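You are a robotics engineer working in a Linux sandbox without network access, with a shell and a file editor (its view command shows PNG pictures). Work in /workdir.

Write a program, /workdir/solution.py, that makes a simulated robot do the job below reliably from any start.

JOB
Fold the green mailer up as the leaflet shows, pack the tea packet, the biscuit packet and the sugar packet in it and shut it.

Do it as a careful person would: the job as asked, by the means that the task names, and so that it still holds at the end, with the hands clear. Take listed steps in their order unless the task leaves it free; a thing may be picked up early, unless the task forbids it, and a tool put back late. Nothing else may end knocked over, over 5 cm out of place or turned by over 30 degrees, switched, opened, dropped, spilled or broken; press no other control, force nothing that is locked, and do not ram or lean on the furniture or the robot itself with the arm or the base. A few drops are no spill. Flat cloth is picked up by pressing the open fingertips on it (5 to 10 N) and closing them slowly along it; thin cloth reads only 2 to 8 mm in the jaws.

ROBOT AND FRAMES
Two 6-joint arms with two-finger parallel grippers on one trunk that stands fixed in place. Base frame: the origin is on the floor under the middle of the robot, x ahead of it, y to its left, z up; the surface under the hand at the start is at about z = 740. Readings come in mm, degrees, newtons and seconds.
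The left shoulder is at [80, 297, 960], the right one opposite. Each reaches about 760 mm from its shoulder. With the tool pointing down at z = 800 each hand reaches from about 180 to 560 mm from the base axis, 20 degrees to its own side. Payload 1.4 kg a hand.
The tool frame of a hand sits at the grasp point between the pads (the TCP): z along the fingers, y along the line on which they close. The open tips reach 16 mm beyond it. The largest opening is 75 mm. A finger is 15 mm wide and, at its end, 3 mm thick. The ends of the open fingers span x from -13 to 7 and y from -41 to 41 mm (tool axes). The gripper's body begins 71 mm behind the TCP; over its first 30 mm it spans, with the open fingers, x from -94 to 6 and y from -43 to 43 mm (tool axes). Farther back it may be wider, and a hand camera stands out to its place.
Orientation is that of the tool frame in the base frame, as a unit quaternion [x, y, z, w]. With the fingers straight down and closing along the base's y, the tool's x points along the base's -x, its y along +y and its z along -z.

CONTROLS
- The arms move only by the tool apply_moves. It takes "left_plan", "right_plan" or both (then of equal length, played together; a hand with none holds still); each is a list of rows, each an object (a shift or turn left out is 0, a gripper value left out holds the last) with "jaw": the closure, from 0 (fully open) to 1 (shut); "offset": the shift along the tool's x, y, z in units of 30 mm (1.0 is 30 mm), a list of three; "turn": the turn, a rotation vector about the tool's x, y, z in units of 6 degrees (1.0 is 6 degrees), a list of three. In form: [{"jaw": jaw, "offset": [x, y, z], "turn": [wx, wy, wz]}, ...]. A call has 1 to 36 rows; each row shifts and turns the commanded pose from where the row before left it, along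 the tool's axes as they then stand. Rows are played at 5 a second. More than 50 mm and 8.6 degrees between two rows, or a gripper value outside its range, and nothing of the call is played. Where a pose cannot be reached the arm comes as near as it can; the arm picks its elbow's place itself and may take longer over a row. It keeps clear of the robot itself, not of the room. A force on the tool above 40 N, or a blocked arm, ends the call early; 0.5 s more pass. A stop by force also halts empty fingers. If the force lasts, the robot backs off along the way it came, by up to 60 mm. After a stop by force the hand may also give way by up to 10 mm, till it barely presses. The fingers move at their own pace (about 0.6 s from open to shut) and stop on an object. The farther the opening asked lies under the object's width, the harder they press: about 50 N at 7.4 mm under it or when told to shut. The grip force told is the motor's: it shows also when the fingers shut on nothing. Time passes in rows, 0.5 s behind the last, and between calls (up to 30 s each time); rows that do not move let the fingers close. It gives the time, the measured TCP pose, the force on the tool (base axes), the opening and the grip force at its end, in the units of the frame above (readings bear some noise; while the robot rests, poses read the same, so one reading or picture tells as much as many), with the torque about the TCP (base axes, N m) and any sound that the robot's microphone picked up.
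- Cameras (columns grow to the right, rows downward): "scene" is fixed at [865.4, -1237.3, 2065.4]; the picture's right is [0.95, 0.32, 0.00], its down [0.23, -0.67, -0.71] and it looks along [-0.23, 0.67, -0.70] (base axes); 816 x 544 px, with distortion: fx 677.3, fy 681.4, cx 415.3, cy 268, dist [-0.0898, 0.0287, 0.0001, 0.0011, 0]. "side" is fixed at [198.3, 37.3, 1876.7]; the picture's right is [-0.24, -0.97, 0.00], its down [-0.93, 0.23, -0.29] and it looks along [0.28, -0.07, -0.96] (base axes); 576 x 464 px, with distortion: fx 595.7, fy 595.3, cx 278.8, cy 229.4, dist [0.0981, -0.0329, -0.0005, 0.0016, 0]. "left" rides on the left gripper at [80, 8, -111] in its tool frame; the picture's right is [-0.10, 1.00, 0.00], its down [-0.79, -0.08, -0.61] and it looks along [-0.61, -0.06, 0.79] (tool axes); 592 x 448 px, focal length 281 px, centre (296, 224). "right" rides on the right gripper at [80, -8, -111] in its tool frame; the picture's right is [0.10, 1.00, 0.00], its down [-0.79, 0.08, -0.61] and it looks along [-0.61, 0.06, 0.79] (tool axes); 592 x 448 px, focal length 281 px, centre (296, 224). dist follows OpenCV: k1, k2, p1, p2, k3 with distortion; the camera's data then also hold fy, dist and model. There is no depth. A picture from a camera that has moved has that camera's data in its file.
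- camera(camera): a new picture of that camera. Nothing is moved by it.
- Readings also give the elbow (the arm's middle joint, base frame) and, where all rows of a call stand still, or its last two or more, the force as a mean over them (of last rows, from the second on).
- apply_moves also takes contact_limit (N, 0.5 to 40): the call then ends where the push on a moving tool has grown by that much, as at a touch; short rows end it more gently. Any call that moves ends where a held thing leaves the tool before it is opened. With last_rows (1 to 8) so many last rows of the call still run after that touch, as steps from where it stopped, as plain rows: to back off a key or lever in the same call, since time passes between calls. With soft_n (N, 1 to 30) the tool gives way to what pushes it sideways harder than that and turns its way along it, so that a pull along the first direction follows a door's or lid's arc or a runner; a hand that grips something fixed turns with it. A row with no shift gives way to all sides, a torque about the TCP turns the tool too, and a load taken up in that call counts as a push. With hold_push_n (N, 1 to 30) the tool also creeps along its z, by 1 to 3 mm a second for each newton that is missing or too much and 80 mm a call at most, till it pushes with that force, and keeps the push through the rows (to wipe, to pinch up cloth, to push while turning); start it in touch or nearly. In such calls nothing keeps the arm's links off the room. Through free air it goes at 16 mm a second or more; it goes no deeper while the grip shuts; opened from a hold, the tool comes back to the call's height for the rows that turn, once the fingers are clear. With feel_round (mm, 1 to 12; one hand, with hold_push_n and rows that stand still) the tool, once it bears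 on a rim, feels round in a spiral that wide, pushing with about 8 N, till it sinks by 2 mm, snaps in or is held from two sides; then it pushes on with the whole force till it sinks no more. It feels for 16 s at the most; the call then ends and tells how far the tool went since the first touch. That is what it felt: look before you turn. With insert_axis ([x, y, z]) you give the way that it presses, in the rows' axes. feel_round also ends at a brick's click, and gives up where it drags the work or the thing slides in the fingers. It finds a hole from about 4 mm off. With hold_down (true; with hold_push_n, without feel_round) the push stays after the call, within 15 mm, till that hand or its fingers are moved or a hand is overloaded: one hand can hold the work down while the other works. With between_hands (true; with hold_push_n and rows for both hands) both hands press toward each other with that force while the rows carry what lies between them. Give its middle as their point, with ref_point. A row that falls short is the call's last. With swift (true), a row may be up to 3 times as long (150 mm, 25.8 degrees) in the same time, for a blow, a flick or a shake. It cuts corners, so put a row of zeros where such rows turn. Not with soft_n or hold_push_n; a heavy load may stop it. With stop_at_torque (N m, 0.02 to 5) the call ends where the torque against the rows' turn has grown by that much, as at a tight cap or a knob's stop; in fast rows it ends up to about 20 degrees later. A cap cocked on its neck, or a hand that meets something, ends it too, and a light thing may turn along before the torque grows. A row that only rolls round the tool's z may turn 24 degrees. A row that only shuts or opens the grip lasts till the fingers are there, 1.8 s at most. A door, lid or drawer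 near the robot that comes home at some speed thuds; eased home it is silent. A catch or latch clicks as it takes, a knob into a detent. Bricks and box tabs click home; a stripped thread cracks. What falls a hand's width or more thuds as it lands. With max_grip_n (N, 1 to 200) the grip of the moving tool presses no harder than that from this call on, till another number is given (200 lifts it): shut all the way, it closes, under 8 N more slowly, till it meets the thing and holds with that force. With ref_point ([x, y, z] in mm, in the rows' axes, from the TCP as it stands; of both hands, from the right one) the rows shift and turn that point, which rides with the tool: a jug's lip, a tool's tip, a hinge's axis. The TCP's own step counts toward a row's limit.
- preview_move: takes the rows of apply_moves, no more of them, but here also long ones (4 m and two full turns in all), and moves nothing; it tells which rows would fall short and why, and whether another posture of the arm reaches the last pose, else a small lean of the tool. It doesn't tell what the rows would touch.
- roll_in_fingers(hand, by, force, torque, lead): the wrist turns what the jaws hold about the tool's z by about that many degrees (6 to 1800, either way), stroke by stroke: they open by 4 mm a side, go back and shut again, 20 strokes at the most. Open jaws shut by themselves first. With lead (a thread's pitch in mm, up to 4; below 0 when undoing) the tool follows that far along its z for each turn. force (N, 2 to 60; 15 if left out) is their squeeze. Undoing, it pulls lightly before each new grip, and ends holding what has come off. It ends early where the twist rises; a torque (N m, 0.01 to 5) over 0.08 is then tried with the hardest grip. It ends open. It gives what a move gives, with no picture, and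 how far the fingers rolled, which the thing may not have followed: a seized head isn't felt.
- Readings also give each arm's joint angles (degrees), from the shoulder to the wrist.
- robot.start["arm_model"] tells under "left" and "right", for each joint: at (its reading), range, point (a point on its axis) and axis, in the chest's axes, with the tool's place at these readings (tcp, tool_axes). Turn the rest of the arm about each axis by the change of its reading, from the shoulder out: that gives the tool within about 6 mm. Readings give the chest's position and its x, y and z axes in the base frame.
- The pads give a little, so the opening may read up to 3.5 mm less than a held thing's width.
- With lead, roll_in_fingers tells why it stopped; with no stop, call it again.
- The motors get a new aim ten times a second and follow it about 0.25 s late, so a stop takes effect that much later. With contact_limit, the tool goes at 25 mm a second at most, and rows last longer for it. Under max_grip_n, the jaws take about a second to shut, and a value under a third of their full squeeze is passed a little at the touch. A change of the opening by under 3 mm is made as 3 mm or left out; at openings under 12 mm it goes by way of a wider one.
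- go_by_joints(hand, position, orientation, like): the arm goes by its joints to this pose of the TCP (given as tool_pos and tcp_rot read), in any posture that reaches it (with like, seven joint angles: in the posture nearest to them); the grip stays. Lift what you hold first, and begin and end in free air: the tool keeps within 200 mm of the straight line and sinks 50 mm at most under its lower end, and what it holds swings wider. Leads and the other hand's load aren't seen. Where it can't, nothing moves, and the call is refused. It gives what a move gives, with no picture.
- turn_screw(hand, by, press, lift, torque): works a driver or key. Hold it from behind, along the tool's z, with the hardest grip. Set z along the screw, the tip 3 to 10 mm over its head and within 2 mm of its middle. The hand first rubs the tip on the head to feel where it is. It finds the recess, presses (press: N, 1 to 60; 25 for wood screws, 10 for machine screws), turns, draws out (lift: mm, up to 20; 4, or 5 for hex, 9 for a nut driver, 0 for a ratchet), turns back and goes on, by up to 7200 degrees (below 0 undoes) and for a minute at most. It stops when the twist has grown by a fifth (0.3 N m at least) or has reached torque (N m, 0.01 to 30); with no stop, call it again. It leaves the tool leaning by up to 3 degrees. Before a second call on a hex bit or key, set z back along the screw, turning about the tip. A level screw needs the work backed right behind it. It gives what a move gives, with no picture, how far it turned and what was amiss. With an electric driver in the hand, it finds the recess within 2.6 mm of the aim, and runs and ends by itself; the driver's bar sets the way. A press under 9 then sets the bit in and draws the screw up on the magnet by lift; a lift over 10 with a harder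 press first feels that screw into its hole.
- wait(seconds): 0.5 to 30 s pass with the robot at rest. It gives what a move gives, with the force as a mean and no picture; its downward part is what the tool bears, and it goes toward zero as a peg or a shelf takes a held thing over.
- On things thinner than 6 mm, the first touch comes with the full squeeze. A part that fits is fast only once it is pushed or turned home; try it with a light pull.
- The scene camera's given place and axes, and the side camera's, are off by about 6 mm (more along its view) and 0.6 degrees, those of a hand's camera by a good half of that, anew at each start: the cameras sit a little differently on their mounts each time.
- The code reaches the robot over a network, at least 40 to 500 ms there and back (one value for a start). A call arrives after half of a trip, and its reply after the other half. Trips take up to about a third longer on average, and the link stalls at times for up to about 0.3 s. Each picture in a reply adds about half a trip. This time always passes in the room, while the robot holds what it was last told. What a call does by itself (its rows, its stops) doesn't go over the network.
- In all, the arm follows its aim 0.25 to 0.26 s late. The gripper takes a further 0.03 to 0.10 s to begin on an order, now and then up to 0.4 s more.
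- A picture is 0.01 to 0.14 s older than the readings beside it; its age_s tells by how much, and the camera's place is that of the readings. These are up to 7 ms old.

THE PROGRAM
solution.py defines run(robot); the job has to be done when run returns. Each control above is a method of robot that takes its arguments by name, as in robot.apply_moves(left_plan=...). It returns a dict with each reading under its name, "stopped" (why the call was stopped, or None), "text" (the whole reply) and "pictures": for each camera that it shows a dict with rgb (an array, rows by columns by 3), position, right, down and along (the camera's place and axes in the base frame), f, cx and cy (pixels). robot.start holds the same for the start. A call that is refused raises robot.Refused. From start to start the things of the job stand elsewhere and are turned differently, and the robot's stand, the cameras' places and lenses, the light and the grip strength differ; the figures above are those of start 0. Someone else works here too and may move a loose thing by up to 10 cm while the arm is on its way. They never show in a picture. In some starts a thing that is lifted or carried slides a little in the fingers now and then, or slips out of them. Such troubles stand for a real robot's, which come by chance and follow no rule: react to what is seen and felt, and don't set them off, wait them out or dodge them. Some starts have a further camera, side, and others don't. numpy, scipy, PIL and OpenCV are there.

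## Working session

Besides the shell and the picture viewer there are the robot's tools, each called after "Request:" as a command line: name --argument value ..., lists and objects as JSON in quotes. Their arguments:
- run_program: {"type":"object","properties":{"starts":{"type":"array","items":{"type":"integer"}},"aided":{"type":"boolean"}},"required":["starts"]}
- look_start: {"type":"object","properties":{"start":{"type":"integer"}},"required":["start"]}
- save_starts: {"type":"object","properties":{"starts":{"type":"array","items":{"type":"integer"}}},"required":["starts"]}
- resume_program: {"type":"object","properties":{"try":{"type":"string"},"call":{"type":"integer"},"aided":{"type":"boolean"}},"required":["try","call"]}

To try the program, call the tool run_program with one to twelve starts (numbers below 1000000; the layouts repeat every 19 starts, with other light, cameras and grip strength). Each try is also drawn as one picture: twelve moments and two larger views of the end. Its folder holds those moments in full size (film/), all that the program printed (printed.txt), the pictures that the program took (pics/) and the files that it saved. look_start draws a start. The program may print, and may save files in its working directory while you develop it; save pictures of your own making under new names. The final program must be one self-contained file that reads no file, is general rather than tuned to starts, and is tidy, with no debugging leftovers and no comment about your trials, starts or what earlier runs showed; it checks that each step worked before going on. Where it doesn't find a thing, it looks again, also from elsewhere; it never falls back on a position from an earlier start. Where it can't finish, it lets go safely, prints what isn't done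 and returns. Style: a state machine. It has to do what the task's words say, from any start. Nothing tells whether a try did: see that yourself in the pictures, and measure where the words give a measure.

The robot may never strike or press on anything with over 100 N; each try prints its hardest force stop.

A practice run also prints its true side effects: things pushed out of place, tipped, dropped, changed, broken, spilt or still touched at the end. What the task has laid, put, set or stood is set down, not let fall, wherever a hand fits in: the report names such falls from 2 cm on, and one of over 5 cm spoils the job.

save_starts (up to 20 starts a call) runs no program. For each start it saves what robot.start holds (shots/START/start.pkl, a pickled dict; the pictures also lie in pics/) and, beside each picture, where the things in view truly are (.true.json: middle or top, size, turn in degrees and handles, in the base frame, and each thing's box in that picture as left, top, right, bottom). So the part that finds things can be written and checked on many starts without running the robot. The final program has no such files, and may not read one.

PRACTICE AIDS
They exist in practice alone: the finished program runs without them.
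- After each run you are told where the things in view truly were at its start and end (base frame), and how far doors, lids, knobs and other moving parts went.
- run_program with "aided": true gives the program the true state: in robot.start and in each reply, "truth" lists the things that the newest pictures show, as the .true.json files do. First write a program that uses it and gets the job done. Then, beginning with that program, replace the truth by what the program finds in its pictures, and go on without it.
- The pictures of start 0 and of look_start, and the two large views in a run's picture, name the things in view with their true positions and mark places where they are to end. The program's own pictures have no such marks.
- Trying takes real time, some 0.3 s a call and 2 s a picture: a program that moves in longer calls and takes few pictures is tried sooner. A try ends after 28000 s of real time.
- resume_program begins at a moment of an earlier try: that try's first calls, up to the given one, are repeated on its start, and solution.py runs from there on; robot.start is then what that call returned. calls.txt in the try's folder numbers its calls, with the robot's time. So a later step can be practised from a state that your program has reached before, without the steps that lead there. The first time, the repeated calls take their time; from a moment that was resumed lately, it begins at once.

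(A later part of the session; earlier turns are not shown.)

Request:
run_program --starts '[12,4,8,13,1,16]' --aided true

```text
start 12: the program ran to its end; ended at 469 s after 212 calls; force stops 2, the hardest at 40 N; side effects: none; picture: runs/083_start12/film.png
truly, at the start (base frame, mm): green mailer middle [408.0, 50.0, 741.0], turned -90.0 degrees; tea packet middle [303.0, 476.0, 748.0], turned 45.0 degrees; green mailer inside top [412.0, 50.0, 743.0], turned -90.0 degrees; biscuit packet middle [433.0, 354.0, 748.0], turned -27.0 degrees; sugar packet middle [297.0, -202.0, 748.0], turned -116.0 degrees; green mailer right front ear middle [314.0, -67.0, 741.0], turned to -0.0 degrees (shut 90.0, open 0.0); green mailer front wall middle [313.0, 49.0, 741.0], turned to -0.0 degrees (shut 90.0, open 0.0); green mailer right outer wall middle [408.0, -80.0, 741.0], turned to -0.0 degrees (shut 90.0, open 0.0); green mailer left inner wall middle [407.0, 259.0, 741.0], turned to 0.0 degrees (shut 90.0, open 0.0); green mailer right wall top middle [408.0, -120.0, 741.0], turned to 0.0 degrees (shut 90.0, open 0.0); green mailer left wall top middle [407.0, 220.0, 741.0], turned to 0.0 degrees (shut 90.0, open 0.0); green mailer left front ear middle [313.0, 166.0, 741.0], turned to -0.0 degrees (shut 90.0, open 0.0); green mailer right inner wall middle [408.0, -159.0, 741.0], turned to 0.0 degrees (shut 90.0, open 0.0); green mailer left outer wall middle [407.0, 180.0, 741.0], turned to -0.0 degrees (shut 90.0, open 0.0); green mailer right back ear middle [502.0, -66.0, 741.0], turned to 0.0 degrees (shut 90.0, open 0.0); green mailer back wall middle [503.0, 50.0, 741.0], turned to -0.0 degrees (shut 90.0, open 0.0)
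truly, at the end (base frame, mm): green mailer middle [449.0, 61.0, 741.0], turned -37.0 degrees; tea packet middle [364.0, 489.0, 748.0], turned 0.0 degrees; green mailer inside top [451.0, 64.0, 743.0], turned -37.0 degrees; biscuit packet middle [516.0, 447.0, 748.0], turned 0.0 degrees; sugar packet middle [361.0, -412.0, 748.0], turned -180.0 degrees; green mailer left lid wing middle [421.0, 205.0, 865.0], turned to 0.1 degrees (shut 90.0, open 0.0); green mailer left back ear middle [401.0, 189.0, 774.0], turned to -13.8 degrees (shut 90.0, open 0.0); green mailer left wall top middle [314.0, 163.0, 742.0], turned to 0.1 degrees (shut 90.0, open 0.0); green mailer left inner wall middle [282.0, 187.0, 742.0], turned to -0.1 degrees (shut 90.0, open 0.0); green mailer tuck flap middle [529.0, 166.0, 949.0], turned to -0.0 degrees (shut 90.0, open 0.0); green mailer lid middle [508.0, 139.0, 866.0], turned to -8.2 degrees (shut 90.0, open 0.0); green mailer left outer wall middle [345.0, 139.0, 742.0], turned to 0.1 degrees (shut 90.0, open 0.0); green mailer left front ear middle [309.0, 69.0, 771.0], turned to -0.2 degrees (shut 90.0, open 0.0); green mailer back wall middle [490.0, 115.0, 777.0], turned to 76.0 degrees (shut 90.0, open 0.0); green mailer front wall middle [402.0, -2.0, 772.0], turned to 58.4 degrees (shut 90.0, open 0.0); green mailer right front ear middle [498.0, -65.0, 776.0], turned to 17.7 degrees (shut 90.0, open 0.0)
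truly, parts that move: green mailer right front ear turns from 90 (shut) to 0 (open) degrees: -0 at the start, -0 to 54.8 on the way, 17.7 at the end; green mailer front wall turns from 90 (shut) to 0 (open) degrees: -0 at the start, -0 to 110.6 on the way, 58.4 at the end; green mailer right outer wall turns from 90 (shut) to 0 (open) degrees: -0 at the start, -4.9 to 0.4 on the way, -0 at the end; green mailer left inner wall turns from 90 (shut) to 0 (open) degrees: 0 at the start, -0.1 to 0 on the way, -0.1 at the end; green mailer right wall top turns from 90 (shut) to 0 (open) degrees: 0 at the start, 0 to 0 on the way, 0 at the end; green mailer left wall top turns from 90 (shut) to 0 (open) degrees: 0 at the start, -0.2 to 0.1 on the way, 0.1 at the end; green mailer left front ear turns from 90 (shut) to 0 (open) degrees: -0 at the start, -0.2 to 0.1 on the way, -0.2 at the end; green mailer right inner wall turns from 90 (shut) to 0 (open) degrees: 0 at the start, 0 to 0 on the way, -0 at the end

start 4: the program ran to its end; ended at 432 s after 195 calls; force stops 2, the hardest at 40 N; side effects: none; picture: runs/083_start4/film.png
truly, at the start (base frame, mm): green mailer middle [470.0, 54.0, 741.0], turned -46.0 degrees; tea packet middle [378.0, 435.0, 748.0], turned 65.0 degrees; green mailer inside top [473.0, 57.0, 743.0], turned -46.0 degrees; biscuit packet middle [427.0, 309.0, 748.0], turned 179.0 degrees; sugar packet middle [382.0, -350.0, 748.0], turned -48.0 degrees; green mailer left inner wall middle [325.0, 204.0, 741.0], turned to 0.0 degrees (shut 90.0, open 0.0); green mailer left wall top middle [352.0, 176.0, 741.0], turned to 0.0 degrees (shut 90.0, open 0.0); green mailer left outer wall middle [380.0, 148.0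, 741.0], turned to -0.0 degrees (shut 90.0, open 0.0); green mailer left back ear middle [457.0, 203.0, 741.0], turned to 0.0 degrees (shut 90.0, open 0.0); green mailer left front ear middle [322.0, 72.0, 741.0], turned to -0.0 degrees (shut 90.0, open 0.0); green mailer left lid wing middle [530.0, 264.0, 741.0], turned to 0.0 degrees (shut 90.0, open 0.0); green mailer back wall middle [539.0, 121.0, 741.0], turned to -0.0 degrees (shut 90.0, open 0.0); green mailer front wall middle [402.0, -12.0, 741.0], turned to 0.0 degrees (shut 90.0, open 0.0); green mailer lid middle [606.0, 186.0, 741.0], turned to -0.0 degrees (shut 90.0, open 0.0); green mailer tuck flap middle [671.0, 249.0, 741.0], turned to -0.0 degrees (shut 90.0, open 0.0); green mailer right back ear middle [619.0, 36.0, 741.0], turned to 0.0 degrees (shut 90.0, open 0.0)
truly, at the end (base frame, mm): green mailer middle [453.0, 67.0, 741.0], turned -28.0 degrees; tea packet middle [378.0, 435.0, 748.0], turned 65.0 degrees; green mailer inside top [455.0, 71.0, 743.0], turned -28.0 degrees; biscuit packet middle [541.0, 455.0, 748.0], turned 180.0 degrees; sugar packet middle [384.0, -403.0, 748.0], turned 0.0 degrees; green mailer left lid wing middle [402.0, 204.0, 866.0], turned to 0.1 degrees (shut 90.0, open 0.0); green mailer left back ear middle [385.0, 187.0, 774.0], turned to -13.3 degrees (shut 90.0, open 0.0); green mailer tuck flap middle [513.0, 179.0, 951.0], turned to -0.0 degrees (shut 90.0, open 0.0); green mailer lid middle [498.0, 152.0, 866.0], turned to -6.5 degrees (shut 90.0, open 0.0); green mailer left wall top middle [303.0, 148.0, 742.0], turned to 0.3 degrees (shut 90.0, open 0.0); green mailer left inner wall middle [268.0, 166.0, 742.0], turned to -0.1 degrees (shut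 90.0, open 0.0); green mailer left front ear middle [319.0, 64.0, 776.0], turned to -1.1 degrees (shut 90.0, open 0.0); green mailer left outer wall middle [338.0, 129.0, 741.0], turned to -0.0 degrees (shut 90.0, open 0.0); green mailer back wall middle [485.0, 127.0, 777.0], turned to 76.4 degrees (shut 90.0, open 0.0); green mailer front wall middle [422.0, 10.0, 777.0], turned to 79.3 degrees (shut 90.0, open 0.0); green mailer right lid wing middle [597.0, 107.0, 864.0], turned to -15.3 degrees (shut 90.0, open 0.0)
truly, parts that move: green mailer left inner wall turns from 90 (shut) to 0 (open) degrees: 0 at the start, -0.1 to 0 on the way, -0.1 at the end; green mailer left wall top turns from 90 (shut) to 0 (open) degrees: 0 at the start, -0.1 to 0.6 on the way, 0.3 at the end; green mailer left outer wall turns from 90 (shut) to 0 (open) degrees: -0 at the start, -0.4 to 1.5 on the way, -0 at the end; green mailer left back ear turns from 90 (shut) to 0 (open) degrees: 0 at the start, -27.9 to 0.2 on the way, -13.3 at the end; green mailer left front ear turns from 90 (shut) to 0 (open) degrees: -0 at the start, -8.1 to -0 on the way, -1.1 at the end; green mailer left lid wing turns from 90 (shut) to 0 (open) degrees: 0 at the start, 0 to 0.2 on the way, 0.1 at the end; green mailer back wall turns from 90 (shut) to 0 (open) degrees: -0 at the start, -0.1 to 147 on the way, 76.4 at the end; green mailer front wall turns from 90 (shut) to 0 (open) degrees: 0 at the start, 0 to 138.5 on the way, 79.3 at the end

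start 8: the program ran to its end; ended at 698 s after 345 calls; force stops 0; side effects: tp box left side is still touched; tp box left inner is still touched; picture: runs/083_start8/film.png
truly, at the start (base frame, mm): green mailer middle [398.0, 77.0, 741.0], turned -67.0 degrees; tea packet middle [440.0, 499.0, 748.0], turned -164.0 degrees; green mailer inside top [402.0, 78.0, 743.0], turned -67.0 degrees; biscuit packet middle [335.0, 408.0, 748.0], turned 163.0 degrees; sugar packet middle [503.0, -230.0, 748.0], turned -144.0 degrees; green mailer front wall middle [311.0, 39.0, 741.0], turned to -0.0 degrees (shut 90.0, open 0.0); green mailer right front ear middle [358.0, -67.0, 741.0], turned to -0.0 degrees (shut 90.0, open 0.0); green mailer left inner wall middle [315.0, 269.0, 741.0], turned to 0.0 degrees (shut 90.0, open 0.0); green mailer left front ear middle [266.0, 146.0, 741.0], turned to -0.0 degrees (shut 90.0, open 0.0); green mailer left wall top middle [331.0, 233.0, 741.0], turned to 0.0 degrees (shut 90.0, open 0.0); green mailer right outer wall middle [450.0, -43.0, 741.0], turned to -0.0 degrees (shut 90.0, open 0.0); green mailer left outer wall middle [347.0, 196.0, 741.0], turned to -0.0 degrees (shut 90.0, open 0.0); green mailer right wall top middle [465.0, -79.0, 741.0], turned to 0.0 degrees (shut 90.0, open 0.0); green mailer left back ear middle [438.0, 221.0, 741.0], turned to 0.0 degrees (shut 90.0, open 0.0); green mailer right inner wall middle [481.0, -115.0, 741.0], turned to 0.0 degrees (shut 90.0, open 0.0); green mailer back wall middle [486.0, 115.0, 741.0], turned to -0.0 degrees (shut 90.0, open 0.0)
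truly, at the end (base frame, mm): green mailer middle [324.0, 165.0, 964.0], turned -90.0 degrees; tea packet middle [523.0, 452.0, 748.0], turned -179.0 degrees; green mailer inside top [328.0, 165.0, 962.0], turned -90.0 degrees; biscuit packet middle [368.0, 454.0, 748.0], turned -180.0 degrees; sugar packet middle [519.0, -409.0, 748.0], turned 179.0 degrees; green mailer left inner wall middle [350.0, 251.0, 995.0], turned to 120.1 degrees (shut 90.0, open 0.0); green mailer left outer wall middle [348.0, 258.0, 992.0], turned to 90.3 degrees (shut 90.0, open 0.0); green mailer left front ear middle [322.0, 254.0, 1017.0], turned to 89.9 degrees (shut 90.0, open 0.0); green mailer left wall top middle [373.0, 254.0, 1021.0], turned to 59.5 degrees (shut 90.0, open 0.0); green mailer left back ear middle [377.0, 255.0, 969.0], turned to 90.0 degrees (shut 90.0, open 0.0); green mailer front wall middle [301.0, 164.0, 1032.0], turned to 84.7 degrees (shut 90.0, open 0.0); green mailer back wall middle [395.0, 165.0, 948.0], turned to 82.3 degrees (shut 90.0, open 0.0); green mailer left lid wing middle [467.0, 274.0, 1010.0], turned to 0.1 degrees (shut 90.0, open 0.0); green mailer lid middle [467.0, 165.0, 1009.0], turned to -0.3 degrees (shut 90.0, open 0.0); green mailer right front ear middle [322.0, 71.0, 1014.0], turned to 83.9 degrees (shut 90.0, open 0.0); green mailer right back ear middle [378.0, 68.0, 965.0], turned to 74.1 degrees (shut 90.0, open 0.0)
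truly, parts that move: green mailer front wall turns from 90 (shut) to 0 (open) degrees: -0 at the start, -0 to 146 on the way, 84.7 at the end; green mailer right front ear turns from 90 (shut) to 0 (open) degrees: -0 at the start, -26.7 to 144.7 on the way, 83.9 at the end; green mailer left inner wall turns from 90 (shut) to 0 (open) degrees: 0 at the start, -0.1 to 121.3 on the way, 120.1 at the end; green mailer left front ear turns from 90 (shut) to 0 (open) degrees: -0 at the start, -26.3 to 142.6 on the way, 89.9 at the end; green mailer left wall top turns from 90 (shut) to 0 (open) degrees: 0 at the start, -0.1 to 70.2 on the way, 59.5 at the end; green mailer right outer wall turns from 90 (shut) to 0 (open) degrees: -0 at the start, -0.4 to 7.7 on the way, 0 at the end; green mailer left outer wall turns from 90 (shut) to 0 (open) degrees: -0 at the start, -0.4 to 90.4 on the way, 90.3 at the end; green mailer right wall top turns from 90 (shut) to 0 (open) degrees: 0 at the start, 0 to 0.7 on the way, 0.2 at the end

start 13: the program ran to its end; ended at 450 s after 207 calls; force stops 2, the hardest at 40 N; side effects: none; picture: runs/083_start13/film.png
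truly, at the start (base frame, mm): green mailer middle [421.0, 25.0, 741.0], turned -101.0 degrees; tea packet middle [420.0, 459.0, 748.0], turned -10.0 degrees; green mailer inside top [425.0, 24.0, 743.0], turned -101.0 degrees; biscuit packet middle [582.0, 301.0, 748.0], turned 170.0 degrees; sugar packet middle [393.0, -291.0, 748.0], turned -59.0 degrees; green mailer right front ear middle [306.0, -71.0, 741.0], turned to -0.0 degrees (shut 90.0, open 0.0); green mailer left front ear middle [352.0, 157.0, 741.0], turned to -0.0 degrees (shut 90.0, open 0.0); green mailer right outer wall middle [396.0, -103.0, 741.0], turned to -0.0 degrees (shut 90.0, open 0.0); green mailer right wall top middle [388.0, -142.0, 741.0], turned to 0.0 degrees (shut 90.0, open 0.0); green mailer front wall middle [328.0, 43.0, 741.0], turned to 0.0 degrees (shut 90.0, open 0.0); green mailer right inner wall middle [381.0, -180.0, 741.0], turned to 0.0 degrees (shut 90.0, open 0.0); green mailer left wall top middle [455.0, 191.0, 741.0], turned to 0.0 degrees (shut 90.0, open 0.0); green mailer left inner wall middle [462.0, 230.0, 741.0], turned to 0.0 degrees (shut 90.0, open 0.0); green mailer left outer wall middle [447.0, 152.0, 741.0], turned to -0.0 degrees (shut 90.0, open 0.0); green mailer right back ear middle [491.0, -108.0, 741.0], turned to 0.0 degrees (shut 90.0, open 0.0); green mailer back wall middle [515.0, 6.0, 741.0], turned to -0.0 degrees (shut 90.0, open 0.0)
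truly, at the end (base frame, mm): green mailer middle [458.0, 55.0, 741.0], turned -38.0 degrees; tea packet middle [388.0, 449.0, 748.0], turned 0.0 degrees; green mailer inside top [460.0, 58.0, 743.0], turned -38.0 degrees; biscuit packet middle [543.0, 454.0, 748.0], turned -179.0 degrees; sugar packet middle [388.0, -406.0, 748.0], turned 0.0 degrees; green mailer left lid wing middle [429.0, 195.0, 868.0], turned to 0.1 degrees (shut 90.0, open 0.0); green mailer left back ear middle [413.0, 185.0, 774.0], turned to -13.1 degrees (shut 90.0, open 0.0); green mailer left inner wall middle [294.0, 185.0, 742.0], turned to -0.1 degrees (shut 90.0, open 0.0); green mailer left wall top middle [325.0, 161.0, 742.0], turned to -0.0 degrees (shut 90.0, open 0.0); green mailer left outer wall middle [356.0, 136.0, 742.0], turned to 0.1 degrees (shut 90.0, open 0.0); green mailer left front ear middle [318.0, 66.0, 771.0], turned to 0.0 degrees (shut 90.0, open 0.0); green mailer tuck flap middle [529.0, 145.0, 955.0], turned to -0.0 degrees (shut 90.0, open 0.0); green mailer lid middle [515.0, 127.0, 868.0], turned to -0.5 degrees (shut 90.0, open 0.0); green mailer back wall middle [500.0, 109.0, 777.0], turned to 75.9 degrees (shut 90.0, open 0.0); green mailer front wall middle [409.0, -7.0, 772.0], turned to 56.5 degrees (shut 90.0, open 0.0); green mailer right front ear middle [504.0, -72.0, 775.0], turned to 18.0 degrees (shut 90.0, open 0.0)
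truly, parts that move: green mailer right front ear turns from 90 (shut) to 0 (open) degrees: -0 at the start, -0 to 60.7 on the way, 18 at the end; green mailer left front ear turns from 90 (shut) to 0 (open) degrees: -0 at the start, -0 to 0.1 on the way, 0 at the end; green mailer right outer wall turns from 90 (shut) to 0 (open) degrees: -0 at the start, -1.8 to -0 on the way, 0 at the end; green mailer right wall top turns from 90 (shut) to 0 (open) degrees: 0 at the start, 0 to 0.1 on the way, 0.1 at the end; green mailer front wall turns from 90 (shut) to 0 (open) degrees: 0 at the start, 0 to 102.2 on the way, 56.5 at the end; green mailer right inner wall turns from 90 (shut) to 0 (open) degrees: 0 at the start, 0 to 0 on the way, 0 at the end; green mailer left wall top turns from 90 (shut) to 0 (open) degrees: 0 at the start, 0 to 0.2 on the way, -0 at the end; green mailer left inner wall turns from 90 (shut) to 0 (open) degrees: 0 at the start, -0.1 to 0 on the way, -0.1 at the end

start 1: the program ran to its end; ended at 1278 s after 627 calls; force stops 2, the hardest at 40 N; side effects: none; picture: runs/083_start1/film.png
truly, at the start (base frame, mm): green mailer middle [506.0, 18.0, 741.0], turned 113.0 degrees; tea packet middle [370.0, 368.0, 748.0], turned -38.0 degrees; green mailer inside top [503.0, 16.0, 743.0], turned 113.0 degrees; biscuit packet middle [585.0, 255.0, 748.0], turned -108.0 degrees; sugar packet middle [437.0, -332.0, 748.0], turned -109.0 degrees; green mailer lid middle [332.0, -57.0, 741.0], turned to -0.0 degrees (shut 90.0, open 0.0); green mailer tuck flap middle [249.0, -93.0, 741.0], turned to -0.0 degrees (shut 90.0, open 0.0); green mailer left lid wing middle [376.0, -157.0, 741.0], turned to 0.0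 degrees (shut 90.0, open 0.0); green mailer back wall middle [418.0, -20.0, 741.0], turned to -0.0 degrees (shut 90.0, open 0.0); green mailer left back ear middle [466.0, -126.0, 741.0], turned to 0.0 degrees (shut 90.0, open 0.0); green mailer right lid wing middle [289.0, 43.0, 741.0], turned to 0.0 degrees (shut 90.0, open 0.0); green mailer right back ear middle [374.0, 87.0, 741.0], turned to 0.0 degrees (shut 90.0, open 0.0); green mailer left outer wall middle [558.0, -101.0, 741.0], turned to -0.0 degrees (shut 90.0, open 0.0); green mailer left wall top middle [573.0, -138.0, 741.0], turned to 0.0 degrees (shut 90.0, open 0.0); green mailer left inner wall middle [589.0, -174.0, 741.0], turned to 0.0 degrees (shut 90.0, open 0.0); green mailer right outer wall middle [455.0, 137.0, 741.0], turned to -0.0 degrees (shut 90.0, open 0.0)
truly, at the end (base frame, mm): green mailer middle [413.0, 6.0, 741.0], turned -92.0 degrees; tea packet middle [416.0, 7.0, 751.0], turned -4.0 degrees; green mailer inside top [417.0, 6.0, 743.0], turned -92.0 degrees; biscuit packet middle [418.0, 7.0, 768.0], turned -3.0 degrees; sugar packet middle [418.0, 0.0, 784.0], turned -178.0 degrees; green mailer left wall top middle [416.0, 96.0, 815.0], turned to 75.2 degrees (shut 90.0, open 0.0); green mailer right wall top middle [410.0, -84.0, 814.0], turned to 93.3 degrees (shut 90.0, open 0.0); green mailer left front ear middle [383.0, 98.0, 777.0], turned to 89.6 degrees (shut 90.0, open 0.0); green mailer right front ear middle [377.0, -83.0, 777.0], turned to 89.5 degrees (shut 90.0, open 0.0); green mailer left outer wall middle [416.0, 100.0, 778.0], turned to 89.8 degrees (shut 90.0, open 0.0); green mailer left lid wing middle [417.0, 87.0, 785.0], turned to 93.4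 degrees (shut 90.0, open 0.0); green mailer left inner wall middle [416.0, 93.0, 780.0], turned to 104.1 degrees (shut 90.0, open 0.0); green mailer right outer wall middle [410.0, -87.0, 778.0], turned to 89.6 degrees (shut 90.0, open 0.0); green mailer right lid wing middle [412.0, -74.0, 785.0], turned to 94.3 degrees (shut 90.0, open 0.0); green mailer right inner wall middle [410.0, -80.0, 778.0], turned to 86.1 degrees (shut 90.0, open 0.0); green mailer left back ear middle [448.0, 95.0, 776.0], turned to 89.6 degrees (shut 90.0, open 0.0)
truly, parts that move: green mailer lid turns from 90 (shut) to 0 (open) degrees: -0 at the start, -16.9 to 91.3 on the way, 91.3 at the end; green mailer tuck flap turns from 90 (shut) to 0 (open) degrees: -0 at the start, -0 to 125.1 on the way, 88.4 at the end; green mailer left lid wing turns from 90 (shut) to 0 (open) degrees: 0 at the start, 0 to 161.8 on the way, 93.4 at the end; green mailer back wall turns from 90 (shut) to 0 (open) degrees: -0 at the start, -0.1 to 147.2 on the way, 91 at the end; green mailer left back ear turns from 90 (shut) to 0 (open) degrees: 0 at the start, -27.9 to 127.1 on the way, 89.6 at the end; green mailer right lid wing turns from 90 (shut) to 0 (open) degrees: 0 at the start, -41.8 to 163.4 on the way, 94.3 at the end; green mailer right back ear turns from 90 (shut) to 0 (open) degrees: 0 at the start, -13.5 to 125.2 on the way, 89.5 at the end; green mailer left outer wall turns from 90 (shut) to 0 (open) degrees: -0 at the start, -0.5 to 90.4 on the way, 89.8 at the end

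start 16: the program ran to its end; ended at 439 s after 207 calls; force stops 3, the hardest at 40 N; side effects: none; picture: runs/083_start16/film.png
truly, at the start (base frame, mm): green mailer middle [433.0, -37.0, 741.0], turned -33.0 degrees; tea packet middle [538.0, 432.0, 748.0], turned 67.0 degrees; green mailer inside top [435.0, -33.0, 743.0], turned -33.0 degrees; biscuit packet middle [686.0, 314.0, 748.0], turned 78.0 degrees; sugar packet middle [496.0, -397.0, 748.0], turned -78.0 degrees; green mailer left inner wall middle [258.0, 77.0, 741.0], turned to 0.0 degrees (shut 90.0, open 0.0); green mailer left wall top middle [291.0, 56.0, 741.0], turned to 0.0 degrees (shut 90.0, open 0.0); green mailer left back ear middle [387.0, 106.0, 741.0], turned to 0.0 degrees (shut 90.0, open 0.0); green mailer left outer wall middle [324.0, 34.0, 741.0], turned to -0.0 degrees (shut 90.0, open 0.0); green mailer left lid wing middle [445.0, 181.0, 741.0], turned to 0.0 degrees (shut 90.0, open 0.0); green mailer left front ear middle [284.0, -52.0, 741.0], turned to -0.0 degrees (shut 90.0, open 0.0); green mailer back wall middle [485.0, 43.0, 741.0], turned to -0.0 degrees (shut 90.0, open 0.0); green mailer lid middle [537.0, 122.0, 741.0], turned to -0.0 degrees (shut 90.0, open 0.0); green mailer front wall middle [381.0, -117.0, 741.0], turned to 0.0 degrees (shut 90.0, open 0.0); green mailer tuck flap middle [586.0, 197.0, 741.0], turned to -0.0 degrees (shut 90.0, open 0.0); green mailer right front ear middle [479.0, -179.0, 741.0], turned to -0.0 degrees (shut 90.0, open 0.0)
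truly, at the end (base frame, mm): green mailer middle [462.0, 73.0, 741.0], turned -19.0 degrees; tea packet middle [538.0, 432.0, 748.0], turned 67.0 degrees; green mailer inside top [463.0, 77.0, 743.0], turned -19.0 degrees; biscuit packet middle [393.0, 452.0, 748.0], turned 1.0 degrees; sugar packet middle [496.0, -397.0, 748.0], turned -78.0 degrees; green mailer left lid wing middle [391.0, 201.0, 866.0], turned to 0.3 degrees (shut 90.0, open 0.0); green mailer tuck flap middle [504.0, 195.0, 951.0], turned to 0.0 degrees (shut 90.0, open 0.0); green mailer left back ear middle [377.0, 180.0, 774.0], turned to -12.0 degrees (shut 90.0, open 0.0); green mailer lid middle [494.0, 165.0, 866.0], turned to -6.1 degrees (shut 90.0, open 0.0); green mailer left wall top middle [302.0, 129.0, 742.0], turned to 0.5 degrees (shut 90.0, open 0.0); green mailer left inner wall middle [264.0, 142.0, 742.0], turned to -0.1 degrees (shut 90.0, open 0.0); green mailer left outer wall middle [339.0, 116.0, 742.0], turned to 0.0 degrees (shut 90.0, open 0.0); green mailer left front ear middle [330.0, 48.0, 776.0], turned to -1.3 degrees (shut 90.0, open 0.0); green mailer back wall middle [484.0, 138.0, 777.0], turned to 75.8 degrees (shut 90.0, open 0.0); green mailer front wall middle [440.0, 10.0, 777.0], turned to 77.0 degrees (shut 90.0, open 0.0); green mailer right lid wing middle [598.0, 135.0, 864.0], turned to -14.4 degrees (shut 90.0, open 0.0)
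truly, parts that move: green mailer left inner wall turns from 90 (shut) to 0 (open) degrees: 0 at the start, -0.1 to 0 on the way, -0.1 at the end; green mailer left wall top turns from 90 (shut) to 0 (open) degrees: 0 at the start, -0.1 to 0.8 on the way, 0.5 at the end; green mailer left back ear turns from 90 (shut) to 0 (open) degrees: 0 at the start, -26.1 to 0.5 on the way, -12 at the end; green mailer left outer wall turns from 90 (shut) to 0 (open) degrees: -0 at the start, -0.5 to 1.5 on the way, 0 at the end; green mailer left lid wing turns from 90 (shut) to 0 (open) degrees: 0 at the start, 0 to 0.3 on the way, 0.3 at the end; green mailer left front ear turns from 90 (shut) to 0 (open) degrees: -0 at the start, -5.5 to -0 on the way, -1.3 at the end; green mailer back wall turns from 90 (shut) to 0 (open) degrees: -0 at the start, -0.1 to 146 on the way, 75.8 at the end; green mailer lid turns from 90 (shut) to 0 (open) degrees: -0 at the start, -18.3 to 0.5 on the way, -6.1 at the end
```

```bash
cd /workdir; for s in 12 4; do echo "=== $s"; grep -E "^[A-Za-z]|^  (LOOK|CAL)|^    !" runs/083_start$s/log.txt | cut -c1-220; done
```

```text
=== 12
STATE survey call 0 t 0 clock 17:25:52
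  CAL 12 conf 0.88 box (408.0, 50.0, 741.0, -90.0, 0) err [-4.9  1.1] 0.2 | 
STATE clear_table call 12 t 13 clock 17:26:19
STATE clear_table call 24 t 34 clock 17:26:56
STATE clear_table call 36 t 52 clock 17:27:27
STATE clear_table call 49 t 72 clock 17:27:59
STATE place_blank call 49 t 72 clock 17:27:59
  LOOK 0.3s 52 conf 0.90 box (408.0, 50.0, 741.0, -90.0, 0) err [-6.6  1.7] 0.2 | 
STATE place_blank call 58 t 86 clock 17:28:25
  LOOK 0.4s 61 conf 0.90 box (421.0, 53.0, 742.0, -54.0, 0) err [-6.2  0.6] 0.1 | 
STATE place_blank call 67 t 101 clock 17:28:56
  LOOK 0.3s 70 conf 0.91 box (422.0, 51.0, 741.0, -50.0, 0) err [-6.8  1.6] -0.1 | 
STATE calibrate call 70 t 105 clock 17:29:03
  CAL 91 conf 0.86 box (422.0, 51.0, 741.0, -50.0, 0) err [-5.6  1.9] -0.2 | 
STATE back_wall call 91 t 131 clock 17:29:48
STATE back_wall call 109 t 163 clock 17:30:56
  LOOK 0.4s 112 conf 0.92 box (422.0, 51.0, 742.0, -50.0, 0) err [-6.2  1. ] -0.1 | RFear=26
STATE back_wall call 127 t 199 clock 17:32:10
  LOOK 0.5s 130 conf 0.91 box (422.0, 51.0, 741.0, -50.0, 0) err [-6.3  2. ] -0.2 | fron=24 RFear=17
STATE back_wall call 143 t 249 clock 17:33:41
  LOOK 0.5s 146 conf 0.95 box (420.0, 49.0, 741.0, -50.0, 0) err [-6.4  1.7] -0.4 | fron=28 back=54 RFear=18
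STATE back_wall call 158 t 296 clock 17:35:15
  LOOK 0.7s 161 conf 0.93 box (420.0, 48.0, 741.0, -49.0, 0) err [-6.   0.7] -0.4 | fron=21 back=85 lid=-8 LBear=-14 RFear=18 RBear?=-14 Rwing?=-32(+16)
STATE front_wall call 161 t 300 clock 17:35:22
STATE front_wall call 173 t 352 clock 17:37:03
  LOOK 0.6s 176 conf 0.96 box (430.0, 51.0, 741.0, -46.0, 0) err [-5.3  1.6] 0.3 | fron=50 back=80 lid=-8 LBear=-14 RFear=18 RBear?=-14 Rwing?=-32(+16)
    ! 184 stopped in row 6 (right hand): the force on the tool passed its limit at 40 N (the readings are from after the stop); the commanded pose is now the measured one
STATE front_wall call 191 t 409 clock 17:38:44
  LOOK 0.7s 194 conf 0.95 box (441.0, 56.0, 741.0, -40.0, 0) err [-5.   2.3] -0.3 | fron=53 back=78 lid=-8 LFear=0(+11) LBear=-14 RFear=18 RBear?=-14 Rwing?=-32(+16)
    ! 202 stopped in row 6 (right hand): the force on the tool passed its limit at 40 N (the readings are from after the stop); the commanded pose is now the measured one
STATE front_wall call 209 t 466 clock 17:40:29
  LOOK 0.6s 212 conf 0.95 box (449.0, 61.0, 741.0, -37.0, 0) err [-5.2  1.5] -0.1 | fron=58 back=76 lid=-8 LBear=-14 RFear=18 RBear?=-14 Rwing?=-32(+16)
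GIVEUP front_wall GiveUp('could not stand the front wall up')
END 212 t 469 17:40:36 {'find the flat mailer': 1, 'put the tea packet aside': 1, 'put the biscuit packet aside': 1, 'put the sugar packet aside': 1, 'move the blank into place': 2, 'measure the arms against the blank': 
=== 4
STATE survey call 0 t 0 clock 17:25:53
  CAL 12 conf 0.91 box (470.0, 54.0, 741.0, -46.0, 0) err [-1.5 -4.4] 0.3 | 
STATE clear_table call 12 t 14 clock 17:26:22
STATE clear_table call 27 t 40 clock 17:27:04
STATE clear_table call 38 t 58 clock 17:27:35
STATE place_blank call 38 t 58 clock 17:27:35
  LOOK 0.3s 41 conf 0.89 box (470.0, 54.0, 741.0, -46.0, 0) err [-4.7 -6. ] 0.3 | 
STATE place_blank call 50 t 77 clock 17:28:16
  LOOK 0.3s 53 conf 0.90 box (428.0, 55.0, 742.0, -45.0, 0) err [-4.6 -5.6] 0.8 | 
STATE calibrate call 53 t 81 clock 17:28:26
  CAL 74 conf 0.85 box (428.0, 55.0, 742.0, -45.0, 0) err [-1.7 -5.1] 0.8 | 
STATE back_wall call 74 t 111 clock 17:29:12
STATE back_wall call 92 t 144 clock 17:30:17
  LOOK 0.4s 95 conf 0.92 box (428.0, 55.0, 742.0, -44.0, 0) err [-3.1 -5.6] -0.2 | RFear=23
STATE back_wall call 110 t 181 clock 17:31:42
  LOOK 0.5s 113 conf 0.92 box (427.0, 55.0, 741.0, -45.0, 0) err [-2.7 -4.7] 0.4 | fron=26 RFear=16
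STATE back_wall call 127 t 234 clock 17:33:16
  LOOK 0.5s 130 conf 0.96 box (426.0, 53.0, 741.0, -45.0, 0) err [-3.2 -4.6] 0.5 | fron=27 back=54 RFear=16
STATE back_wall call 142 t 282 clock 17:34:50
  LOOK 0.7s 145 conf 0.93 box (425.0, 50.0, 741.0, -42.0, 0) err [-1.8 -5.3] -0.3 | fron=22 back=85 LBear=-14 RFear=16 RBear?=-14(+4) Rwing?=-31(+16)
STATE front_wall call 145 t 287 clock 17:34:58
STATE front_wall call 157 t 339 clock 17:36:34
  LOOK 0.7s 160 conf 0.95 box (436.0, 56.0, 741.0, -39.0, 0) err [-1.8 -4.9] 0.6 | fron=51 back=79 lid=-6 LBear=-13 RFear=16 RBear?=-13 Rwing?=-31(+16)
STATE front_wall call 172 t 395 clock 17:38:15
  LOOK 0.6s 175 conf 0.98 box (446.0, 63.0, 741.0, -33.0, 0) err [-1.1 -4.8] -0.2 | fron=58 back=77 lid=-6 LBear=-13 RFear=16 RBear?=-13 Rwing?=-31(+16)
    ! 183 stopped in row 5 (left hand): the force on the tool passed its limit at 40 N (the readings are from after the stop); the commanded pose is now the measured one
    ! 186 stopped in row 8 (left hand): the force on the tool passed its limit at 40 N (the readings are from after the stop); the commanded pose is now the measured one
front_wall: stopped in row 8 (left hand): the force on the tool passed its limit at 40 N (the readings are from after the stop); the commanded pose is now the measured one
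STATE front_wall call 192 t 428 clock 17:39:17
  LOOK 0.7s 195 conf 0.97 box (453.0, 67.0, 741.0, -28.0, 0) err [-1.7 -4.7] 0.1 | fron=79 back=76 lid=-6 LBear=-13 RBear?=-13 Rwing=-15
GIVEUP front_wall GiveUp('could not stand the front wall up')
END 195 t 431 17:39:23 {'find the flat mailer': 1, 'put the sugar packet aside': 1, 'put the biscuit packet aside': 1, 'move the blank into place': 1, 'measure the arms against the blank': 1, 'lift a corner of the blank'
```

View /workdir/runs/083_start1/film.png

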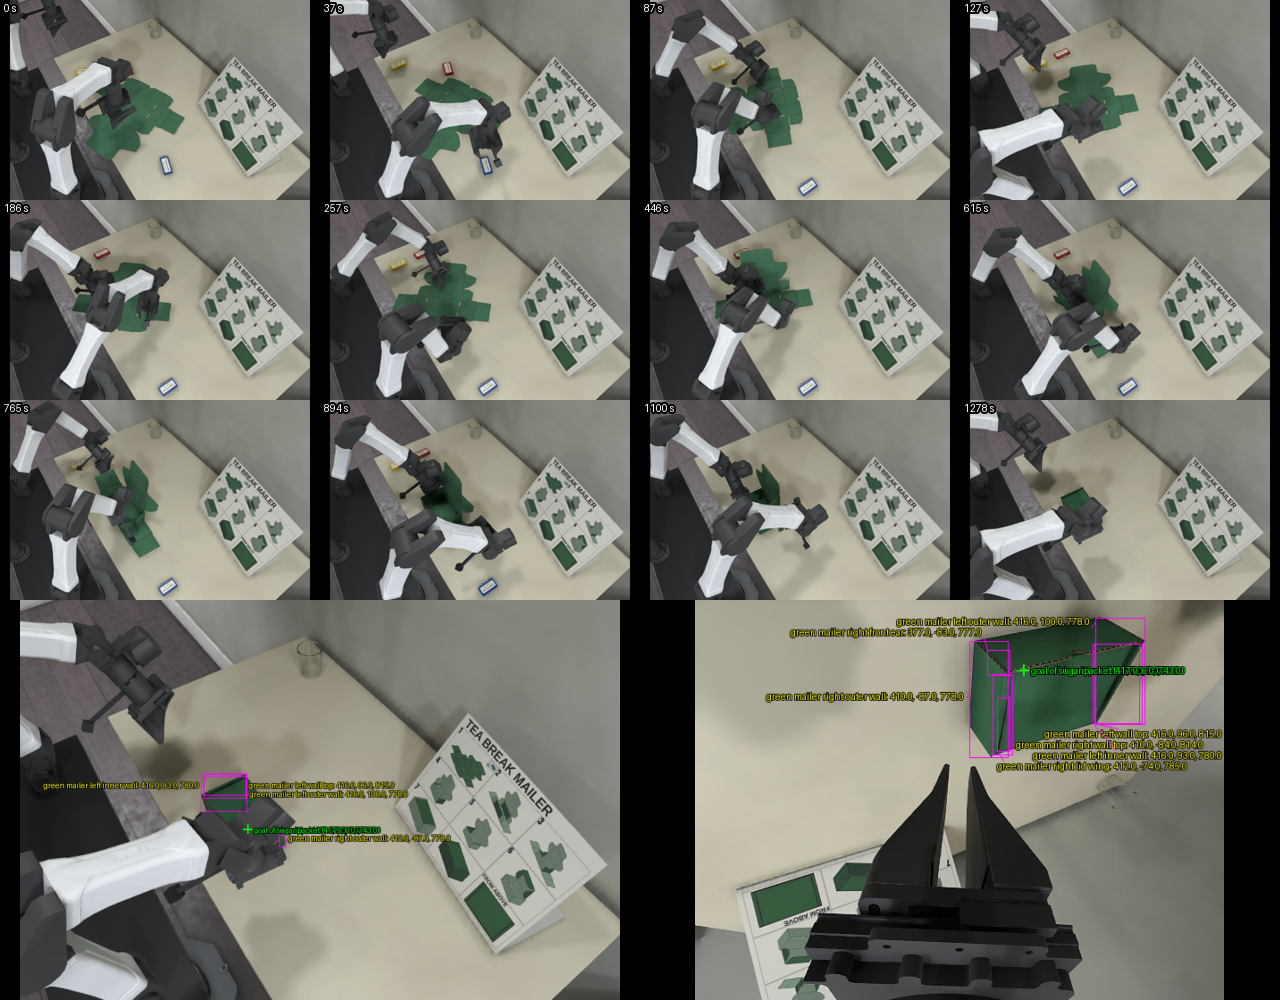

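```bash
cd /workdir; for s in 12 4 1 8 13; do echo "=== $s"; awk '/^STATE front_wall/{c++} c==1' runs/083_start$s/log.txt | grep -v views_from | sed -e 's/<[a-z_]*:[0-9]*//' -e 's/^ *//' | cut -c1-200 | head -16; done
```

```text
=== 12
STATE front_wall call 161 t 300 clock 17:35:22
162 bend_front_wall:1373  r at[34 -141 103] e[4 7 10] F[0 -2 1] w0 | 
163 press:1223  l at[13 1 44] e[-2 -1 -3] F[3 -1 2] w0 | 
164 press:1224  l at[13 25 9] e[-2 1 3] F[1 0 4] w0 | box(421,47,741,-49,0)
165 press:1225  l at[9 26 11] e[-6 2 4] F[1 0 16] w0 | 
166 bend_front_wall:1375  r at[15 -119 15] e[0 -1 1] F[0 -2 2] w0 | 
167 bend_front_wall:1376  r at[14 -72 52] e[-1 -8 -10] F[0 -6 1] w0 l at[8 23 11] e[-7 -1 4] F[4 4 20] w0 | fron=80
168 bend_front_wall:1376  r at[11 -59 30] e[-4 -26 -25] F[-1 -12 4] w0 l at[9 23 10] e[-6 -1 3] F[3 6 19] w0 | fron=97
169 bend_front_wall:1376  r at[12 -53 6] e[-3 -42 -32] F[4 -21 16] w0 l at[7 29 11] e[-8 5 4] F[4 1 19] w0 | fron=72 back=83 box(427,50,741,-47,0)
170 bend_front_wall:1376  r at[11 -53 7] e[-4 -45 -27] F[6 -27 24] w0 l at[7 29 11] e[-8 5 4] F[3 1 18] w0 | 
171 wait 25 w0,0 | 
172 bend_front_wall:1379  r at[16 -85 52] e[1 -3 -5] F[-1 1 -3] w0 l at[7 32 11] e[-8 8 4] F[4 -2 18] w0 | fron=56 back=80 box(429,50,741,-46,0)
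173 bend_front_wall:1380  l at[27 -5 71] e[-3 0 1] F[-3 2 -2] w0 | fron=54
=== 4
STATE front_wall call 145 t 287 clock 17:34:58
146 bend_front_wall:1373  r at[33 -143 96] e[3 4 4] F[0 -1 1] w0 | 
147 press:1223  l at[17 0 47] e[2 -2 -1] F[3 0 1] w0 | 
148 press:1224  l at[13 26 9] e[-2 2 4] F[2 0 4] w0 | box(427,49,741,-42,0)
149 press:1225  l at[8 25 12] e[-7 1 5] F[2 -1 17] w0 | 
150 bend_front_wall:1375  r at[14 -119 12] e[-1 -1 -3] F[0 -2 2] w0 | 
151 bend_front_wall:1376  r at[13 -68 58] e[-2 -4 -4] F[-1 -5 1] w0 l at[8 24 12] e[-7 0 5] F[3 4 18] w0 | fron=86
152 bend_front_wall:1376  r at[5 -59 29] e[-10 -26 -26] F[-1 -13 5] w0 l at[9 24 12] e[-6 0 5] F[2 5 16] w0 | fron=98
153 bend_front_wall:1376  r at[8 -53 5] e[-7 -42 -33] F[3 -22 14] w0 l at[9 29 11] e[-6 5 4] F[2 0 16] w0 | back=82 fron=71 box(433,52,741,-39,0)
154 bend_front_wall:1376  r at[8 -53 5] e[-7 -45 -28] F[3 -26 20] w0 l at[8 29 12] e[-7 5 5] F[1 1 16] w0 | 
155 wait 25 w0,0 | 
156 bend_front_wall:1379  r at[14 -84 53] e[-1 -2 -5] F[1 3 -3] w0 l at[8 32 12] e[-7 8 5] F[3 -1 17] w0 | back=80 fron=59
157 bend_front_wall:1380  l at[30 -4 74] e[0 1 4] F[-1 1 -1] w0 | fron=55 box(436,56,743,-39,2)
=== 1
STATE front_wall call 193 t 344 clock 17:37:02
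194 bend_front_wall:1373  r at[34 -145 94] e[4 2 2] F[1 1 1] w0 | 
195 press:1223  l at[11 3 47] e[-4 1 0] F[3 -1 1] w0 | 
196 press:1224  l at[12 23 9] e[-3 -1 3] F[1 0 4] w0 | 
197 press:1225  l at[6 23 11] e[-9 -1 4] F[2 -2 17] w0 | 
198 bend_front_wall:1375  r at[14 -119 14] e[-1 -1 -1] F[-1 -1 2] w0 | 
199 bend_front_wall:1376  r at[11 -68 56] e[-4 -4 -6] F[-1 -6 1] w0 l at[6 19 11] e[-9 -5 4] F[2 4 18] w0 | fron=85
200 bend_front_wall:1376  r at[7 -56 30] e[-8 -24 -25] F[-1 -13 5] w0 l at[5 21 11] e[-10 -3 4] F[-1 5 14] w0 | fron=98 box(429,42,741,-38,0)
! 201 stopped in row 6 (right hand): the force on the tool passed its limit at 40 N (the readings are from after the stop); the commanded pose is now the measured one
204 bend_front_wall:1376  r at[13 -44 9] e[-2 -33 -29] F[2 -11 2] w0 l at[7 29 11] e[-8 5 4] F[1 2 15] w0 | back=82 fron=65 box(438,49,741,-33,0)
204 bend_front_wall:1376  r at[13 -44 9] e[-2 -33 -29] F[2 -11 2] w0 l at[7 29 11] e[-8 5 4] F[1 2 15] w0 | 
205 bend_front_wall:1376  r at[13 -44 7] e[-2 -36 -26] F[4 -24 17] w0 l at[7 29 10] e[-8 5 3] F[0 0 15] w0 | 
206 wait 25 w0,0 | 
207 bend_front_wall:1379  r at[15 -83 54] e[0 -1 -3] F[0 2 -2] w0 l at[7 31 10] e[-8 7 3] F[1 -1 17] w0 | back=80 fron=53
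208 bend_front_wall:1380  l at[30 -5 70] e[0 0 0] F[-3 0 0] w0 | 
=== 8
STATE front_wall call 169 t 295 clock 17:35:21
170 bend_front_wall:1373  r at[31 -141 98] e[1 7 6] F[1 0 1] w0 | 
171 press:1223  l at[16 3 45] e[1 1 -2] F[2 0 1] w0 | 
172 press:1224  l at[14 24 8] e[-1 0 3] F[1 -2 4] w0 | 
173 press:1225  l at[9 25 9] e[-6 1 1] F[0 -1 15] w0 | 
174 bend_front_wall:1375  r at[14 -118 12] e[-1 0 -2] F[0 0 3] w0 | 
175 bend_front_wall:1376  r at[14 -71 51] e[-1 -7 -10] F[0 -6 1] w0 l at[7 20 9] e[-8 -4 2] F[1 2 16] w0 | fron=81
176 bend_front_wall:1376  r at[10 -56 29] e[-5 -24 -26] F[-1 -11 4] w0 l at[6 21 10] e[-9 -3 3] F[-1 5 12] w0 | fron=98 box(422,59,741,-48,0)
177 bend_front_wall:1376  r at[13 -48 7] e[-2 -37 -31] F[4 -20 16] w0 l at[8 26 9] e[-7 2 2] F[0 3 13] w0 | fron=69 back=82 box(430,64,741,-44,0)
178 bend_front_wall:1376  r at[12 -47 8] e[-3 -39 -25] F[5 -25 21] w0 l at[8 27 9] e[-7 3 2] F[0 3 12] w0 | 
179 wait 25 w0,0 | 
180 bend_front_wall:1379  r at[14 -82 55] e[-1 0 -2] F[0 2 -3] w0 l at[10 31 9] e[-5 7 2] F[4 -2 14] w0 | fron=55 back=80
181 bend_front_wall:1380  l at[35 -6 69] e[5 -1 -1] F[-2 2 0] w0 | 
=== 13
STATE front_wall call 156 t 283 clock 17:34:51
157 bend_front_wall:1373  r at[29 -146 97] e[-1 2 5] F[1 0 2] w0 | 
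158 press:1223  l at[12 0 48] e[-3 -2 1] F[2 -1 1] w0 | 
159 press:1224  l at[15 25 9] e[0 1 4] F[1 -2 4] w0 | box(426,43,741,-52,0)
160 press:1225  l at[11 26 11] e[-4 2 4] F[2 -1 19] w0 | 
161 bend_front_wall:1375  r at[13 -120 13] e[-2 -3 -1] F[1 -1 2] w0 | 
162 bend_front_wall:1376  r at[14 -72 53] e[-1 -9 -9] F[0 -6 0] w0 l at[10 23 11] e[-5 -1 4] F[4 2 19] w0 | fron=80
163 bend_front_wall:1376  r at[8 -60 27] e[-7 -27 -28] F[0 -12 4] w0 l at[10 23 11] e[-5 -1 4] F[3 5 17] w0 | fron=97
! 164 stopped in row 5 (left hand): the force on the tool passed its limit at 40 N (the readings are from after the stop); the commanded pose is now the measured one
167 bend_front_wall:1376  r at[12 -52 6] e[-3 -40 -33] F[3 -22 17] w0 l at[8 30 12] e[-7 6 4] F[3 1 18] w0 | fron=70 back=83 box(434,46,741,-48,0)
167 bend_front_wall:1376  r at[12 -52 6] e[-3 -40 -33] F[3 -22 17] w0 l at[8 30 12] e[-7 6 4] F[3 1 18] w0 | 
168 bend_front_wall:1376  r at[12 -51 6] e[-3 -44 -27] F[7 -28 24] w0 l at[8 30 11] e[-7 6 4] F[4 0 18] w0 | 
169 wait 25 w0,0 | 
170 bend_front_wall:1379  r at[15 -84 53] e[0 -2 -4] F[0 2 -2] w0 l at[8 33 12] e[-7 9 4] F[4 -2 17] w0 | fron=56 back=81 box(436,46,741,-47,0)
171 bend_front_wall:1380  l at[31 -7 73] e[1 -2 3] F[-2 1 -1] w0 | fron=54
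```

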